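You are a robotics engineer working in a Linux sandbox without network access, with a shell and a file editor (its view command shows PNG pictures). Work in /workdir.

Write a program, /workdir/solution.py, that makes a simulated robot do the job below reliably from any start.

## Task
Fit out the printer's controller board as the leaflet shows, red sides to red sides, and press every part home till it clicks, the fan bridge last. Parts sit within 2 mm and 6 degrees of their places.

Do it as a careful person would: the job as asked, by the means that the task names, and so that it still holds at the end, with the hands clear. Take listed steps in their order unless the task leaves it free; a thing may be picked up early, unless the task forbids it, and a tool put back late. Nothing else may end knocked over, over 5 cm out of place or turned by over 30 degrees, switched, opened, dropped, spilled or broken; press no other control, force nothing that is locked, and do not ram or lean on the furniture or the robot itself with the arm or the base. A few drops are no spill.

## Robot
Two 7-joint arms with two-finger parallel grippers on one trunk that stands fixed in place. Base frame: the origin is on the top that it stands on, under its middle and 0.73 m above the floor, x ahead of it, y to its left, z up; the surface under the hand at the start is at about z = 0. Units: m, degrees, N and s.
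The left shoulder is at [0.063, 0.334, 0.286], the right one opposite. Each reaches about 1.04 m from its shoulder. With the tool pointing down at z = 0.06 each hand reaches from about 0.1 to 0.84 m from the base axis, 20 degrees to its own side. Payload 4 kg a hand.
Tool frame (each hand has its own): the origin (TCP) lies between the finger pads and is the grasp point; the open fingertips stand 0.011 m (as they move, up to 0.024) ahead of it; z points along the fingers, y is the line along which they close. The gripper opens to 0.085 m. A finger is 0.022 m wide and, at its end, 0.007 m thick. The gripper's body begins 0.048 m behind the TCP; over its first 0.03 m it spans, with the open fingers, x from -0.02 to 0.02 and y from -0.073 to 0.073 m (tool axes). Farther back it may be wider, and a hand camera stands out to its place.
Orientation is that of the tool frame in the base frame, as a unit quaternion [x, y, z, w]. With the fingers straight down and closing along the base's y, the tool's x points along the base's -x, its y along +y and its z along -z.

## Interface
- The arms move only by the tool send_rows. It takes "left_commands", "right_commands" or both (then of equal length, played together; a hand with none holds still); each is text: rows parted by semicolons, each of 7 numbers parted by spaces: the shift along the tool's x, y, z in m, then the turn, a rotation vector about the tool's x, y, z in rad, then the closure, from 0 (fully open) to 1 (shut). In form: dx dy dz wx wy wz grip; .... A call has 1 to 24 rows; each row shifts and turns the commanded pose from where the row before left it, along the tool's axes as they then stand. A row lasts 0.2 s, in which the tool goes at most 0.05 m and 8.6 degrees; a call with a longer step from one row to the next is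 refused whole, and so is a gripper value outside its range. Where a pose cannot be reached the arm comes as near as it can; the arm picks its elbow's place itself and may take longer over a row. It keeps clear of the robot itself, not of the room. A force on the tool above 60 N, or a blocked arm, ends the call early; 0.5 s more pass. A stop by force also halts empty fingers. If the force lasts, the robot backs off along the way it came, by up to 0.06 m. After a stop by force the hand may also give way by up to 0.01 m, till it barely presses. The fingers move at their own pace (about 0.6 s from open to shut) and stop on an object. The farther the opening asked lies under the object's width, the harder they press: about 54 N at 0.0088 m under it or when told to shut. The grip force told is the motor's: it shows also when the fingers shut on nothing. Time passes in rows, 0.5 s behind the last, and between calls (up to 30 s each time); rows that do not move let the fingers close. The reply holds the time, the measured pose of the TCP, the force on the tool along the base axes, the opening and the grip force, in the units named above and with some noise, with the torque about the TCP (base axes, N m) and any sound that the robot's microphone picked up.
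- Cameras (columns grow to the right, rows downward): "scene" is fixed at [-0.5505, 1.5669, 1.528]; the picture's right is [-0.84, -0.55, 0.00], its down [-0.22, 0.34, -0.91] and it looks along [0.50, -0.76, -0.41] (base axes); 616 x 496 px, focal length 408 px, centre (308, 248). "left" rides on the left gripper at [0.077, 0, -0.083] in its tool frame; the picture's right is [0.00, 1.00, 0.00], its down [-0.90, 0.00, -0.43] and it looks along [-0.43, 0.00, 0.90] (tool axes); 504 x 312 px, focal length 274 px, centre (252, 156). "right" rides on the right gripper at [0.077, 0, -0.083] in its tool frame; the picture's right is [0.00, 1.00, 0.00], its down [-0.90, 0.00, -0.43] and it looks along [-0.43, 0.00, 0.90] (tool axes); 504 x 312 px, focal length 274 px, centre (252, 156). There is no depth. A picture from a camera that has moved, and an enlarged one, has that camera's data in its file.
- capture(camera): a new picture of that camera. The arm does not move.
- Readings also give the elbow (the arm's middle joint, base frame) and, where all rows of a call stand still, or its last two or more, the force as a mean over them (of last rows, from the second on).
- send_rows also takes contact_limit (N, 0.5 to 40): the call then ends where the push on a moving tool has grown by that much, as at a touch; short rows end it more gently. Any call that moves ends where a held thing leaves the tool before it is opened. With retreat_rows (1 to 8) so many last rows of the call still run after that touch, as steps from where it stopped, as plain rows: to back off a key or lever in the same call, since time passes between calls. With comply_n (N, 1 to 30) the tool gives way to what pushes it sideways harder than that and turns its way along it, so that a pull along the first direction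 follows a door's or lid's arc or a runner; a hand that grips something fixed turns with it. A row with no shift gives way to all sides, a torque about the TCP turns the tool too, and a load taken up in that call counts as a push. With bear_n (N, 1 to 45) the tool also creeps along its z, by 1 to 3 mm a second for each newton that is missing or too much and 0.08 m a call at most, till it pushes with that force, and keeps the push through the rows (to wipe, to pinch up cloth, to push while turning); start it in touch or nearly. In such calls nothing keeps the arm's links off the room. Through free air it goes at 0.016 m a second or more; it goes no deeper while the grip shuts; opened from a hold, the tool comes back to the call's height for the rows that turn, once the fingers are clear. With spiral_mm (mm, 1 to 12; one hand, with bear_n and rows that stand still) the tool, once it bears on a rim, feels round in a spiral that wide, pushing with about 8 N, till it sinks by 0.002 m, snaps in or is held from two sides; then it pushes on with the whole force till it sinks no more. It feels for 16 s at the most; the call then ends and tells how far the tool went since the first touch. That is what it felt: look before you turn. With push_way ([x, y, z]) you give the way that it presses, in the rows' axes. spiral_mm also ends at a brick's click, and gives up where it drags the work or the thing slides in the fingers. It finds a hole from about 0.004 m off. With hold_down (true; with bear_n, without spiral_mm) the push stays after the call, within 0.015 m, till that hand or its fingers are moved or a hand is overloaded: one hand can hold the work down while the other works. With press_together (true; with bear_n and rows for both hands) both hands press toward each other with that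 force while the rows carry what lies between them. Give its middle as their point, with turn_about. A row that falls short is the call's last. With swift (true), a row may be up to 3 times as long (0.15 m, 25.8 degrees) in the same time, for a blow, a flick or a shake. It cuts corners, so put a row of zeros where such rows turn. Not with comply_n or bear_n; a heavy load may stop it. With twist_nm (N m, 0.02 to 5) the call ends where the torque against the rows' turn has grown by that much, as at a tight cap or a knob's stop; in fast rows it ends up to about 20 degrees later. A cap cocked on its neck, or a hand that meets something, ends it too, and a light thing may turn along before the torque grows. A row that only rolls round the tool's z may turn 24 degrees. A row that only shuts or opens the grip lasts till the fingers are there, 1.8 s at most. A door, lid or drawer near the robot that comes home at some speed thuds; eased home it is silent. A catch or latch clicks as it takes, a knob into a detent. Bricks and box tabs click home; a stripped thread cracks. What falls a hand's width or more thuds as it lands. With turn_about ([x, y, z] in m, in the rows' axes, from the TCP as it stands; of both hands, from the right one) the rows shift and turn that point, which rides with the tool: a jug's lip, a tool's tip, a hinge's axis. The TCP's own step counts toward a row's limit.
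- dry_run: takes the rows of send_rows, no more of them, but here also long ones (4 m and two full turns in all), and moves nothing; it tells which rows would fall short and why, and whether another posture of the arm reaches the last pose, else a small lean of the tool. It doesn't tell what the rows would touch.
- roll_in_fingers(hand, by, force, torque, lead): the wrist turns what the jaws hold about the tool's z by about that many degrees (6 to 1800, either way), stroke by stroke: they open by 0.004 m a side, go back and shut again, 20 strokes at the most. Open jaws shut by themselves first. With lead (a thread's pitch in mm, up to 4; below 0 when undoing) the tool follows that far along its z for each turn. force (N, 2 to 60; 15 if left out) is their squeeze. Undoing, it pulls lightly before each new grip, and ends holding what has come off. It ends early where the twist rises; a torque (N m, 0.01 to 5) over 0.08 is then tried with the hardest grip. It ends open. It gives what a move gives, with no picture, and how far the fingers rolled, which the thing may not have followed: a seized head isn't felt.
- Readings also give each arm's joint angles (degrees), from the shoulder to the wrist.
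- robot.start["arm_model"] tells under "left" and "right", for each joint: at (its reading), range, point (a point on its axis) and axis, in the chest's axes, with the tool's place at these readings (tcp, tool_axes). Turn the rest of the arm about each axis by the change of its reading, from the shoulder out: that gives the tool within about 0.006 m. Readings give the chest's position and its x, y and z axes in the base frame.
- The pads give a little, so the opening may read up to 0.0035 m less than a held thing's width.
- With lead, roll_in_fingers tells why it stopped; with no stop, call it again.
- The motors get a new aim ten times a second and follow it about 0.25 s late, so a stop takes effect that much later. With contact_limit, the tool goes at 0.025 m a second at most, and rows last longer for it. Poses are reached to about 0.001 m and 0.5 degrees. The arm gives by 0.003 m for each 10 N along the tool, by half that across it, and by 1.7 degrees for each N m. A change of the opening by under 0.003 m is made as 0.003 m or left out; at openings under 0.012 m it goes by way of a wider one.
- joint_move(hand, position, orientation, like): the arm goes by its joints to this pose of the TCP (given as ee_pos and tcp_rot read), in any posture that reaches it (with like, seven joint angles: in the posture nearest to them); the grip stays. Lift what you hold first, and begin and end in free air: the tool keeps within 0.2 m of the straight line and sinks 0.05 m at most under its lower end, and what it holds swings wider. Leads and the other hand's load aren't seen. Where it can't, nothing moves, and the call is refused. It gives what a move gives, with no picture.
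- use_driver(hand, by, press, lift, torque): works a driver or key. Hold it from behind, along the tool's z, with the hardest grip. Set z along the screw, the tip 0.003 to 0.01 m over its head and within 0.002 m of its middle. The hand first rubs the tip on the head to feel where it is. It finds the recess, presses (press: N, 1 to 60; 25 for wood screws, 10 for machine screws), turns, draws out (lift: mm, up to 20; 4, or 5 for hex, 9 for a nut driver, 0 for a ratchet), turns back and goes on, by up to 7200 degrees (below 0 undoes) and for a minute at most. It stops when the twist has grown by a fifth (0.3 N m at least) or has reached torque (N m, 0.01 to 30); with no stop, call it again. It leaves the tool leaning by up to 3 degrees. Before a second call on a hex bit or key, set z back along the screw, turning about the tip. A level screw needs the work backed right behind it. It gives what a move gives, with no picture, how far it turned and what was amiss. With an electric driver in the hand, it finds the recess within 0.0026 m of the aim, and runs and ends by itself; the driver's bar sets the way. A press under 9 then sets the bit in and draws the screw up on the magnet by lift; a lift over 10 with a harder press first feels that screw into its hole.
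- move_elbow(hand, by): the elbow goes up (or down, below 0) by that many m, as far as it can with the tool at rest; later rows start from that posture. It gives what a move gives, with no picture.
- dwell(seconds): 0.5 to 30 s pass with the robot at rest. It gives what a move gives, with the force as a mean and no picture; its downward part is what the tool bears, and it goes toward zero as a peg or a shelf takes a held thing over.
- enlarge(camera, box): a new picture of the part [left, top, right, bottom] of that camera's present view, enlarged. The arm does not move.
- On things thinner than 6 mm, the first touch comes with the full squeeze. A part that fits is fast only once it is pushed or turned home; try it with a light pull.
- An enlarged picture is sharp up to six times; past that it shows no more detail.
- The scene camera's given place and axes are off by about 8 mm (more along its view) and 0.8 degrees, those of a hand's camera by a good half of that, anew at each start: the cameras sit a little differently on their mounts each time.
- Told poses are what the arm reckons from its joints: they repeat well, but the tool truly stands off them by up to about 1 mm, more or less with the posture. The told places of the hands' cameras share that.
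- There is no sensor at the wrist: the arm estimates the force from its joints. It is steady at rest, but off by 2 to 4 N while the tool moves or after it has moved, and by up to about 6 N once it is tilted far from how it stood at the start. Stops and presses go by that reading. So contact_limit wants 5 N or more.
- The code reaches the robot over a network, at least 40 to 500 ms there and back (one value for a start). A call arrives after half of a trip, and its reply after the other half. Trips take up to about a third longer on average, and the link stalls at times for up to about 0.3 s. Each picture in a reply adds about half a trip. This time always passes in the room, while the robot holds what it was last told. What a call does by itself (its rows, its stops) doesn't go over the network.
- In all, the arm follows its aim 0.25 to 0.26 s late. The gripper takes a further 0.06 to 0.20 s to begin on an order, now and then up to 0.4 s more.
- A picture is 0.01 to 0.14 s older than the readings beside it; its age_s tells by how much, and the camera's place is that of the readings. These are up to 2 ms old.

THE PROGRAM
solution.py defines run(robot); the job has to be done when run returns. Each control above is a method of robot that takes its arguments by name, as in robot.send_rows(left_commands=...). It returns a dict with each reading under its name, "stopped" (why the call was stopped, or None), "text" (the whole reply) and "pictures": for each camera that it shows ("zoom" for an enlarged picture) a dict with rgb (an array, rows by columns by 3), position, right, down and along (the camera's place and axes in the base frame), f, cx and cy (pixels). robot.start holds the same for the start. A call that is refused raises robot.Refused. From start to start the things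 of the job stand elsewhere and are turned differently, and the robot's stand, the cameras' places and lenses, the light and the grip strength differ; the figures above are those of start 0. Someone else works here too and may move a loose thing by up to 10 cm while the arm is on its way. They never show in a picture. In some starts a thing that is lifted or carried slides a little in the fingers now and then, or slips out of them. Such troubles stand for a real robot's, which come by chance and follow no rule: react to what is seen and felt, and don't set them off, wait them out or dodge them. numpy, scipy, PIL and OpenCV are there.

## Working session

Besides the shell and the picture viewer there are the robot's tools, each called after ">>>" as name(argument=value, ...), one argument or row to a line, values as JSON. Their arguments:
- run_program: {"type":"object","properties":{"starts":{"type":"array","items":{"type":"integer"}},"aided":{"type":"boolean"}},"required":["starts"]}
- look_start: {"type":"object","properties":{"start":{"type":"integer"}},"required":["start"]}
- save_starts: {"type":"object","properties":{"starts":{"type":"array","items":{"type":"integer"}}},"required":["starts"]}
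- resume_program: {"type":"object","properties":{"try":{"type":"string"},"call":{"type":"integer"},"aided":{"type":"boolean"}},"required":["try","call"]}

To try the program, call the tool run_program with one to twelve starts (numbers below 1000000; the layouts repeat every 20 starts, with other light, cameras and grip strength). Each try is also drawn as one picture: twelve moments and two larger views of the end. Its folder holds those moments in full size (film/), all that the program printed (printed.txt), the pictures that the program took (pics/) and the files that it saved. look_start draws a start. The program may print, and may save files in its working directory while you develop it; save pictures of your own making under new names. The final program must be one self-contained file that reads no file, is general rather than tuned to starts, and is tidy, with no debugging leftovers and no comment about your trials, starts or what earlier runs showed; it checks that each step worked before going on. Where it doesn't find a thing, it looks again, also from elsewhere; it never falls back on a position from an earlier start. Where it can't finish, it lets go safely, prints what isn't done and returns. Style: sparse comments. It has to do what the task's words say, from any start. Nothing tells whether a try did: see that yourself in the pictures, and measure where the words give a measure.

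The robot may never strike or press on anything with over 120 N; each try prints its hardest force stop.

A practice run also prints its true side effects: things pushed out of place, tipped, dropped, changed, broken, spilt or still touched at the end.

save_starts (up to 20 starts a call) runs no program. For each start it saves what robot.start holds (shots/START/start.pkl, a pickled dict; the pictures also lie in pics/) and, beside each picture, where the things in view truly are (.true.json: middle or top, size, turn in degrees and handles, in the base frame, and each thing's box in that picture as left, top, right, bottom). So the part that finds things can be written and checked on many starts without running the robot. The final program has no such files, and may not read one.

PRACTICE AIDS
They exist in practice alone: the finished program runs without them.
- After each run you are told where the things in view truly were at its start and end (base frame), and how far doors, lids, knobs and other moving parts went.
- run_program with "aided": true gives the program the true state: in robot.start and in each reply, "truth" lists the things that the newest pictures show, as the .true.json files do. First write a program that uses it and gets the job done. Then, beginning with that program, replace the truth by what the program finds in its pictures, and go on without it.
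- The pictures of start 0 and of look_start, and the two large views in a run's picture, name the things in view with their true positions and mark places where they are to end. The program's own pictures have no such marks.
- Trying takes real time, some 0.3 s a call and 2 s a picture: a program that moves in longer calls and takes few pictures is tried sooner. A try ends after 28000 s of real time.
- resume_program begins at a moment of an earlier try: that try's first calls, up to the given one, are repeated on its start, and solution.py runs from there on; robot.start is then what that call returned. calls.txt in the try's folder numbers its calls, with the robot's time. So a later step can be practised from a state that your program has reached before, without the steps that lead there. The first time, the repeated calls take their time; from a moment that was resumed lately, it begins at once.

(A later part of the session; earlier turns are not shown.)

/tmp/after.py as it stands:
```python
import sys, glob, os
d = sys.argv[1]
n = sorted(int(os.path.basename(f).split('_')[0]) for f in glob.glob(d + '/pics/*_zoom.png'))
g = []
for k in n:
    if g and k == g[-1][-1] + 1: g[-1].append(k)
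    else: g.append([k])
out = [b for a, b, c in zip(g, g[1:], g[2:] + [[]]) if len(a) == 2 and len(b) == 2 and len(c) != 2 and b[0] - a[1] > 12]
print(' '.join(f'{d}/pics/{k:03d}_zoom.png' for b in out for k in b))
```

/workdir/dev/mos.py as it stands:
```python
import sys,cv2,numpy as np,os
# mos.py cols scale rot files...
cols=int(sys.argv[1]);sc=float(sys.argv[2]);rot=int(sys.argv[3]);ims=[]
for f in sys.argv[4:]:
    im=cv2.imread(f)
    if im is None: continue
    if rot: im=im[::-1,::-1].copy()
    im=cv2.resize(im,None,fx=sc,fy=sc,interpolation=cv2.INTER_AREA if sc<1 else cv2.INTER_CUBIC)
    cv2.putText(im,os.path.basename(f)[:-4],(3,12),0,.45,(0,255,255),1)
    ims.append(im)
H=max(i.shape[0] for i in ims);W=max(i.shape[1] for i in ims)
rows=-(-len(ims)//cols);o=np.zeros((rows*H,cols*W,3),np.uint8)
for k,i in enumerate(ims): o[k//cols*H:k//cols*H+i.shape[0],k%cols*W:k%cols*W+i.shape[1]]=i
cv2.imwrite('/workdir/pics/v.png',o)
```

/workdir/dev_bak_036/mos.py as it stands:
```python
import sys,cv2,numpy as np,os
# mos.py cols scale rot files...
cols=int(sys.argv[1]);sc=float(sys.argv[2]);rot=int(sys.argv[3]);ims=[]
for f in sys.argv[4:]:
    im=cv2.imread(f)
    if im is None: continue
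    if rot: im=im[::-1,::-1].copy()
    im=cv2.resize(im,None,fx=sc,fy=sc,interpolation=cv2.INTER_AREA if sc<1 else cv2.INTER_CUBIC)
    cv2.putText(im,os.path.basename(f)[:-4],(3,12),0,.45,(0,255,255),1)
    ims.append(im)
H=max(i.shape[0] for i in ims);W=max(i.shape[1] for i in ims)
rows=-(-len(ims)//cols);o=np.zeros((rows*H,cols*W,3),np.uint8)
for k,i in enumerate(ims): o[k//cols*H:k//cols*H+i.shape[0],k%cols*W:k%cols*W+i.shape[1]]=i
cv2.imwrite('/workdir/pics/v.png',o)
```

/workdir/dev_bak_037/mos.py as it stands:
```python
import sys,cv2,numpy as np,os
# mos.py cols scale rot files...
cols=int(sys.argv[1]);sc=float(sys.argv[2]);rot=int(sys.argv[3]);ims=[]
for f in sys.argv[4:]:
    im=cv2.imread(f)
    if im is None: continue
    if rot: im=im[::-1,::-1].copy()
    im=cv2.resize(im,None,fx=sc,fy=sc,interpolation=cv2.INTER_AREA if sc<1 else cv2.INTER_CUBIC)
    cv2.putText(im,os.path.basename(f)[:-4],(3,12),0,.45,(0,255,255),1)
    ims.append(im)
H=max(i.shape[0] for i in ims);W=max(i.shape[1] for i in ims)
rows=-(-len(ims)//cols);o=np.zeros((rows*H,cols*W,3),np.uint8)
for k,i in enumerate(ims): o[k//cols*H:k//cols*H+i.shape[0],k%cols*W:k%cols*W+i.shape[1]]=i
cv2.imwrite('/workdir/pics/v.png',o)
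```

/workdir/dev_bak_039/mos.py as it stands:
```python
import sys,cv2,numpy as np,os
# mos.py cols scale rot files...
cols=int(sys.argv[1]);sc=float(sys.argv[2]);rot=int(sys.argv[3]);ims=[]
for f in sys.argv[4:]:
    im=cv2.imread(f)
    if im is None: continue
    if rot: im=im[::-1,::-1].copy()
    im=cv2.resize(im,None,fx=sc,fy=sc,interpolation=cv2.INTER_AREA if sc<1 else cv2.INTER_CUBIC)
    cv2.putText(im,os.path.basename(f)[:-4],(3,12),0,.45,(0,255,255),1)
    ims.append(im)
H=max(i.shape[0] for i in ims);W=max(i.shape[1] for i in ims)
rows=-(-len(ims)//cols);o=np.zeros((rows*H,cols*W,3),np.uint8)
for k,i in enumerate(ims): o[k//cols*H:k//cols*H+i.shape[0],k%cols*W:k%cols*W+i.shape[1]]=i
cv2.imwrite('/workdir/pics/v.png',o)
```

View /workdir/pics/v207.png

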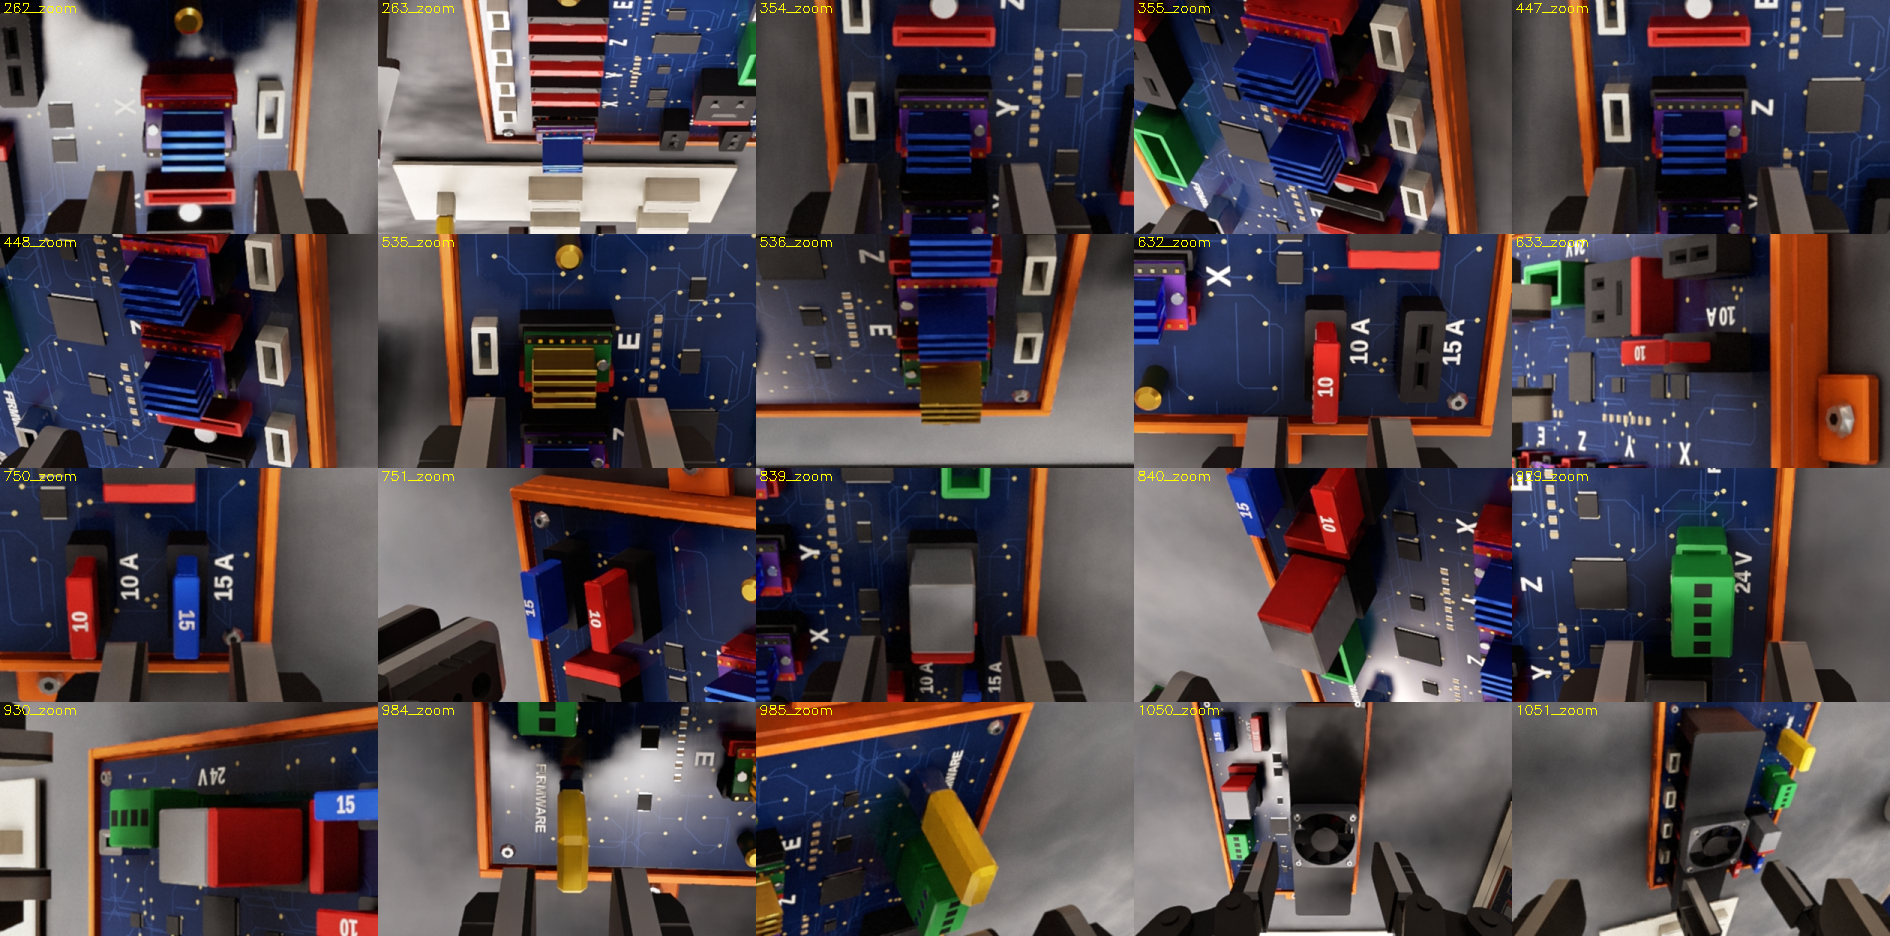

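View /workdir/pics/v215.png

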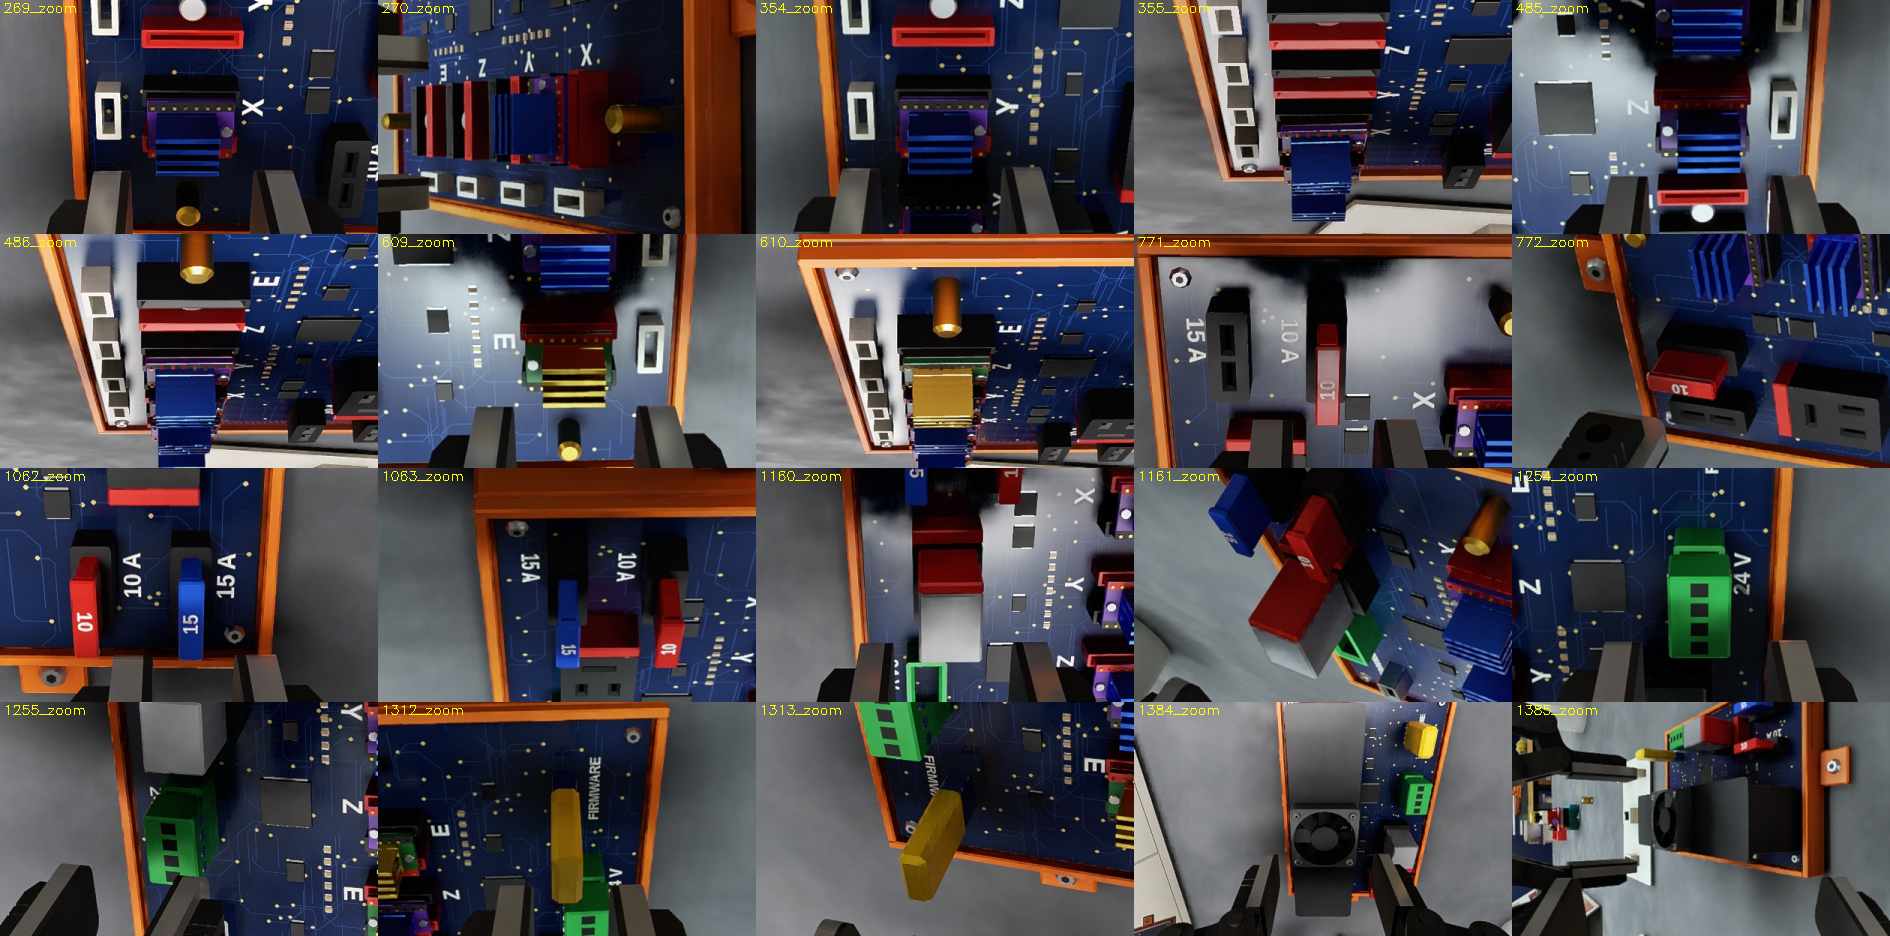

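>>> run_program(
  starts=[217,219,220,224,233,238],
)

```text
start 217: the program ran to its end; ended at 2322 s after 1139 calls; force stops 0; side effects: none; picture: runs/050_start217/film.png
truly, at the start (base frame, m): blue motor driver middle [0.282, 0.277, 0.007], turned 87.0 degrees; blue motor driver middle [0.173, 0.155, 0.007], turned -83.0 degrees; blue motor driver middle [0.135, 0.058, 0.007], turned -25.0 degrees; gold motor driver middle [0.141, 0.108, 0.007], turned 101.0 degrees; red fuse middle [0.405, -0.157, 0.002], turned -12.0 degrees; blue fuse middle [0.161, -0.075, 0.002], turned 2.0 degrees; grey relay middle [0.369, 0.037, 0.008], turned -89.0 degrees; green terminal plug middle [0.108, -0.014, 0.007], turned 22.0 degrees; memory stick middle [0.346, 0.152, 0.028], turned -94.0 degrees; fan bridge middle [0.299, -0.096, 0.022], turned 35.0 degrees; controller leaflet middle [0.529, -0.025, 0.133], turned -90.0 degrees; driver holder middle [0.291, 0.155, 0.008], turned -94.0 degrees; fuse holder middle [0.285, -0.215, 0.008], turned -90.0 degrees
truly, at the end (base frame, m): red fuse middle [0.246, 0.033, 0.024], turned 90.0 degrees; blue fuse middle [0.224, 0.033, 0.024], turned -90.0 degrees; grey relay middle [0.232, -0.005, 0.029], turned -91.0 degrees; green terminal plug middle [0.226, -0.043, 0.025], turned 90.0 degrees; memory stick middle [0.232, -0.081, 0.033], turned -89.0 degrees; fan bridge middle [0.286, -0.025, 0.033], turned 90.0 degrees; feed knob middle [0.28, -0.605, 0.087], turned -90.0 degrees; black thumb nut middle [0.28, -0.566, 0.083], turned -90.0 degrees; extruder cover middle [0.28, -0.605, 0.072], turned -90.0 degrees; extruder leaflet middle [0.529, -0.605, 0.133], turned -90.0 degrees;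 red scrap tray middle [0.3, -0.795, 0.012], turned -90.0 degrees; new drive gear middle [0.25, -0.455, 0.01], turned -90.0 degrees
All parts are fitted.

start 219: the program ran to its end; ended at 4230 s after 2156 calls; force stops 0; side effects: none; picture: runs/050_start219/film.png
truly, at the start (base frame, m): blue motor driver middle [0.266, 0.251, 0.007], turned -100.0 degrees; blue motor driver middle [0.414, 0.18, 0.007], turned 4.0 degrees; blue motor driver middle [0.119, 0.069, 0.007], turned -58.0 degrees; gold motor driver middle [0.148, 0.12, 0.007], turned 117.0 degrees; red fuse middle [0.268, -0.093, 0.014], turned 16.0 degrees; blue fuse middle [0.399, -0.101, 0.002], turned 119.0 degrees; grey relay middle [0.33, -0.304, 0.008], turned 13.0 degrees; green terminal plug middle [0.182, -0.298, 0.012], turned 18.0 degrees; memory stick middle [0.323, 0.17, 0.028], turned -85.0 degrees; fan bridge middle [0.373, 0.005, 0.022], turned -74.0 degrees; controller leaflet middle [0.529, -0.025, 0.133], turned -90.0 degrees; driver holder middle [0.268, 0.166, 0.008], turned -85.0 degrees; fuse holder middle [0.198, -0.258, 0.008], turned -83.0 degrees; gearbox leaflet middle [0.731, -0.005, 0.133], turned 90.0 degrees
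truly, at the end (base frame, m): blue motor driver middle [0.286, -0.011, 0.025], turned -91.0 degrees; blue motor driver middle [0.286, -0.039, 0.025], turned -90.0 degrees; blue motor driver middle [0.286, 0.017, 0.025], turned -89.0 degrees; gold motor driver middle [0.286, -0.067, 0.025], turned -90.0 degrees; red fuse middle [0.246, 0.033, 0.024], turned 90.0 degrees; blue fuse middle [0.224, 0.033, 0.024], turned -90.0 degrees; grey relay middle [0.232, -0.005, 0.029], turned -89.0 degrees; green terminal plug middle [0.226, -0.043, 0.025], turned 91.0 degrees; memory stick middle [0.232, -0.081, 0.032], turned -90.0 degrees; fan bridge middle [0.286, -0.025, 0.033], turned -90.0 degrees; feed knob middle [0.28, -0.605, 0.087], turned -90.0 degrees; black thumb nut middle [0.28, -0.566, 0.083], turned -90.0 degrees; extruder cover middle [0.28, -0.605, 0.072], turned -90.0 degrees; extruder leaflet middle [0.529, -0.605, 0.133], turned -90.0 degrees; new drive gear middle [0.25, -0.455, 0.01], turned -90.0 degrees
Setback: the left arm was stopped: stopped (left hand): the held thing left the tool; the commanded pose is now the measured one.
Setback: the right arm was stopped: stopped (right hand): the held thing left the tool; the commanded pose is now the measured one.
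Setback: the right hand was stopped: stopped in row 5 (right hand): the held thing left the tool; the commanded pose is now the measured one.
Setback: the red fuse has moved.
Setback: the right hand did not get hold of the blue fuse.
Setback: the right arm was stopped: stopped (right hand): the held thing left the tool; the commanded pose is now the measured one.
Setback: the left hand did not get hold of the blue fuse.
Setback: the left hand did not get hold of the blue fuse.
Setback: the right hand was stopped: stopped in row 5 (right hand): the held thing left the tool; the commanded pose is now the measured one.
All parts are fitted.

start 220: the program ran to its end; ended at 1998 s after 1082 calls; force stops 0; side effects: none; picture: runs/050_start220/film.png
truly, at the start (base frame, m): blue motor driver middle [0.276, 0.426, 0.012], turned -137.0 degrees; blue motor driver middle [0.319, 0.285, 0.007], turned -169.0 degrees; red fuse middle [0.329, 0.118, 0.01], turned 119.0 degrees; grey relay middle [0.308, 0.061, 0.008], turned -91.0 degrees; memory stick middle [0.344, 0.379, 0.028], turned -92.0 degrees; fan bridge middle [0.384, 0.122, 0.022], turned -88.0 degrees; controller leaflet middle [0.529, 0.175, 0.133], turned -90.0 degrees; fuse holder middle [0.285, -0.015, 0.008], turned -90.0 degrees; driver holder middle [0.289, 0.38, 0.008], turned -92.0 degrees; gearbox leaflet middle [0.731, 0.195, 0.133], turned 90.0 degrees
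truly, at the end (base frame, m): blue motor driver middle [0.286, 0.217, 0.025], turned -90.0 degrees; blue motor driver middle [0.286, 0.161, 0.025], turned -90.0 degrees; blue motor driver middle [0.286, 0.189, 0.025], turned -90.0 degrees; gold motor driver middle [0.286, 0.133, 0.025], turned -90.0 degrees; red fuse middle [0.246, 0.233, 0.024], turned 90.0 degrees; blue fuse middle [0.224, 0.233, 0.024], turned -90.0 degrees; grey relay middle [0.232, 0.195, 0.029], turned -90.0 degrees; green terminal plug middle [0.226, 0.157, 0.025], turned 91.0 degrees; memory stick middle [0.232, 0.119, 0.032], turned -91.0 degrees; fan bridge middle [0.286, 0.175, 0.033], turned -90.0 degrees; red scrap tray middle [0.3, -0.595, 0.012], turned -90.0 degrees; feed knob middle [0.28, -0.405, 0.087], turned -90.0 degrees; extruder cover middle [0.28, -0.405, 0.072], turned -90.0 degrees; black thumb nut middle [0.28, -0.366, 0.083], turned -90.0 degrees; extruder leaflet middle [0.529, -0.405, 0.133], turned -90.0 degrees; driver holder middle [0.288, 0.38, 0.008], turned -92.0 degrees
All parts are fitted.

start 224: the program ran to its end; ended at 2065 s after 1084 calls; force stops 0; side effects: none; picture: runs/050_start224/film.png
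truly, at the start (base frame, m): blue motor driver middle [0.072, 0.259, 0.007], turned -17.0 degrees; blue motor driver middle [0.024, 0.144, 0.007], turned 110.0 degrees; blue motor driver middle [0.316, 0.38, 0.007], turned 137.0 degrees; red fuse middle [0.288, -0.012, 0.009], turned 0.0 degrees; blue fuse middle [0.317, -0.017, 0.002], turned 19.0 degrees; grey relay middle [0.147, 0.044, 0.008], turned 11.0 degrees; green terminal plug middle [0.124, 0.168, 0.007], turned 7.0 degrees; memory stick middle [0.341, 0.243, 0.028], turned -99.0 degrees; fan bridge middle [0.367, 0.06, 0.022], turned -93.0 degrees; controller leaflet middle [0.518, 0.078, 0.133], turned -90.0 degrees; fuse holder middle [0.285, -0.115, 0.008], turned -90.0 degrees; driver holder middle [0.286, 0.251, 0.008], turned -99.0 degrees; gearbox leaflet middle [0.731, 0.095, 0.133], turned 90.0 degrees
truly, at the end (base frame, m): blue motor driver middle [0.286, 0.061, 0.025], turned -90.0 degrees; blue motor driver middle [0.286, 0.117, 0.025], turned -90.0 degrees; blue motor driver middle [0.286, 0.089, 0.025], turned -90.0 degrees; gold motor driver middle [0.286, 0.033, 0.025], turned -90.0 degrees; red fuse middle [0.246, 0.133, 0.024], turned -90.0 degrees; blue fuse middle [0.224, 0.133, 0.024], turned 90.0 degrees; grey relay middle [0.232, 0.095, 0.029], turned -90.0 degrees; green terminal plug middle [0.226, 0.057, 0.025], turned -90.0 degrees; memory stick middle [0.232, 0.019, 0.032], turned -89.0 degrees; fan bridge middle [0.286, 0.075, 0.033], turned -90.0 degrees; feed knob middle [0.28, -0.505, 0.087], turned -90.0 degrees; extruder cover middle [0.28, -0.505, 0.072], turned -90.0 degrees; black thumb nut middle [0.28, -0.466, 0.083], turned -90.0 degrees; red scrap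 tray middle [0.3, -0.695, 0.012], turned -90.0 degrees; extruder leaflet middle [0.528, -0.505, 0.133], turned -90.0 degrees; new drive gear middle [0.25, -0.355, 0.01], turned -90.0 degrees
All parts are fitted.

start 233: the program ran to its end; ended at 2009 s after 1011 calls; force stops 0; side effects: none; picture: runs/050_start233/film.png
truly, at the start (base frame, m): blue motor driver middle [0.358, 0.133, 0.007], turned -134.0 degrees; red fuse middle [0.337, -0.272, 0.002], turned -118.0 degrees; memory stick middle [0.35, 0.258, 0.028], turned -93.0 degrees; fan bridge middle [0.367, 0.042, 0.022], turned -84.0 degrees; controller leaflet middle [0.529, 0.075, 0.133], turned -90.0 degrees; driver holder middle [0.295, 0.261, 0.008], turned -93.0 degrees; fuse holder middle [0.158, -0.085, 0.008], turned -100.0 degrees; gearbox leaflet middle [0.731, 0.095, 0.133], turned 90.0 degrees; extruder leaflet middle [0.528, -0.505, 0.133], turned -90.0 degrees
truly, at the end (base frame, m): blue motor driver middle [0.286, 0.061, 0.025], turned -90.0 degrees; blue motor driver middle [0.286, 0.089, 0.025], turned -90.0 degrees; blue motor driver middle [0.286, 0.117, 0.025], turned -90.0 degrees; gold motor driver middle [0.286, 0.033, 0.025], turned -90.0 degrees; red fuse middle [0.246, 0.133, 0.024], turned 90.0 degrees; blue fuse middle [0.224, 0.133, 0.024], turned -90.0 degrees; grey relay middle [0.232, 0.095, 0.029], turned -90.0 degrees; green terminal plug middle [0.226, 0.057, 0.025], turned -90.0 degrees; memory stick middle [0.232, 0.018, 0.032], turned -90.0 degrees; fan bridge middle [0.286, 0.075, 0.033], turned -90.0 degrees; feed knob middle [0.28, -0.505, 0.087], turned -90.0 degrees; extruder cover middle [0.28, -0.505, 0.072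], turned -90.0 degrees; red scrap tray middle [0.3, -0.695, 0.012], turned -90.0 degrees; extruder leaflet middle [0.528, -0.505, 0.133], turned -90.0 degrees
All parts are fitted.

start 238: the program ran to its end; ended at 1929 s after 1042 calls; force stops 0; side effects: none; picture: runs/050_start238/film.png
truly, at the start (base frame, m): blue motor driver middle [0.345, 0.268, 0.007], turned -153.0 degrees; blue motor driver middle [0.281, 0.066, 0.012], turned -106.0 degrees; blue motor driver middle [0.257, 0.289, 0.007], turned -147.0 degrees; gold motor driver middle [0.041, 0.117, 0.007], turned -106.0 degrees; red fuse middle [0.274, -0.301, 0.002], turned 20.0 degrees; blue fuse middle [0.247, -0.029, 0.014], turned -129.0 degrees; grey relay middle [0.364, 0.011, 0.008], turned 60.0 degrees; green terminal plug middle [0.362, -0.053, 0.007], turned 131.0 degrees; memory stick middle [0.361, 0.191, 0.028], turned -84.0 degrees; fan bridge middle [0.144, -0.009, 0.022], turned 78.0 degrees; controller leaflet middle [0.503, 0.01, 0.133], turned -92.0 degrees; fuse holder middle [0.285, -0.215, 0.008], turned -90.0 degrees; driver holder middle [0.306, 0.185, 0.008], turned -84.0 degrees; gearbox leaflet middle [0.731, -0.005, 0.133], turned 90.0 degrees
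truly, at the end (base frame, m): blue motor driver middle [0.286, 0.017, 0.025], turned -90.0 degrees; blue motor driver middle [0.286, -0.039, 0.025], turned -90.0 degrees; blue motor driver middle [0.286, -0.011, 0.025], turned -90.0 degrees; gold motor driver middle [0.286, -0.067, 0.025], turned -90.0 degrees; red fuse middle [0.246, 0.033, 0.024], turned -90.0 degrees; blue fuse middle [0.224, 0.033, 0.024], turned -90.0 degrees; grey relay middle [0.232, -0.005, 0.029], turned -90.0 degrees; green terminal plug middle [0.226, -0.043, 0.025], turned -90.0 degrees; memory stick middle [0.232, -0.081, 0.032], turned -90.0 degrees; fan bridge middle [0.286, -0.025, 0.033], turned 90.0 degrees; feed knob middle [0.28, -0.605, 0.087], turned -90.0 degrees; black thumb nut middle [0.28, -0.566, 0.083], turned -90.0 degrees; extruder cover middle [0.28, -0.605, 0.072], turned -90.0 degrees; extruder leaflet middle [0.528, -0.605, 0.133], turned -90.0 degrees; new drive gear middle [0.25, -0.455, 0.01], turned -90.0 degrees
All parts are fitted.
```

```bash
cd /workdir && python3 dev/mos.py 5 0.75 0 $(python3 /tmp/after.py runs/050_start217) && cp pics/v.png pics/v217.png; md5sum solution.py runs/049_*/solution.py runs/050_*/solution.py | cut -c1-32 | uniq -c; grep -c "held thing left" runs/049_*/printed.txt runs/050_*/printed.txt; grep -h "did not get hold" runs/049_*/printed.txt runs/050_*/printed.txt | wc -l; grep -n -E "open\(|pickle|truth|debug|imwrite|imread|print\(" solution.py; grep -n -E "^(import|from) " solution.py
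```

```text
     13 c8d9252f01405bbcb54f2f91af35548d
runs/049_start203/printed.txt:1
runs/049_start206/printed.txt:0
runs/049_start207/printed.txt:0
runs/049_start209/printed.txt:1
runs/049_start212/printed.txt:0
runs/049_start215/printed.txt:1
runs/050_start217/printed.txt:0
runs/050_start219/printed.txt:5
runs/050_start220/printed.txt:0
runs/050_start224/printed.txt:0
runs/050_start233/printed.txt:0
runs/050_start238/printed.txt:0
3
1975:                print(f"Setback: {setback}.")
2001:    print(f"Not fitted: {missing}." if missing else "All parts are fitted.")
7:import collections
8:import copy
9:import functools
10:import itertools
12:import cv2
13:import numpy as np
14:from scipy.optimize import least_squares
15:from scipy.spatial import ConvexHull
16:from scipy.spatial.transform import Rotation
```

View /workdir/pics/v217.png

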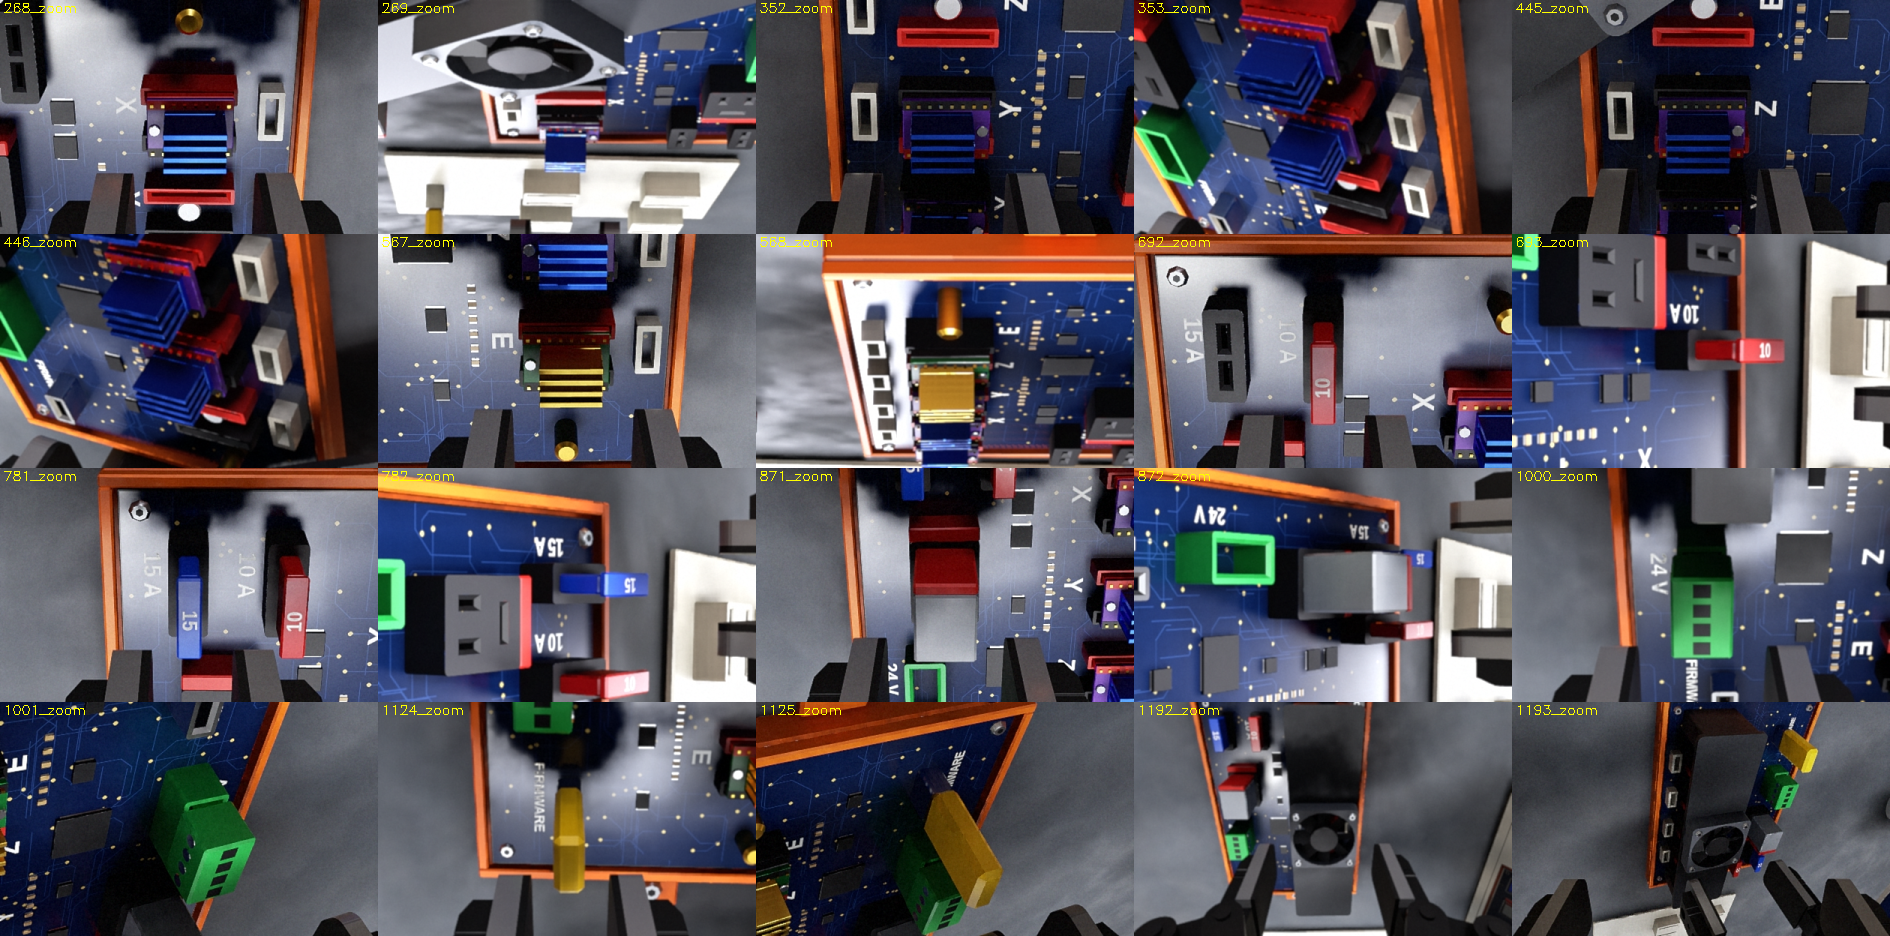

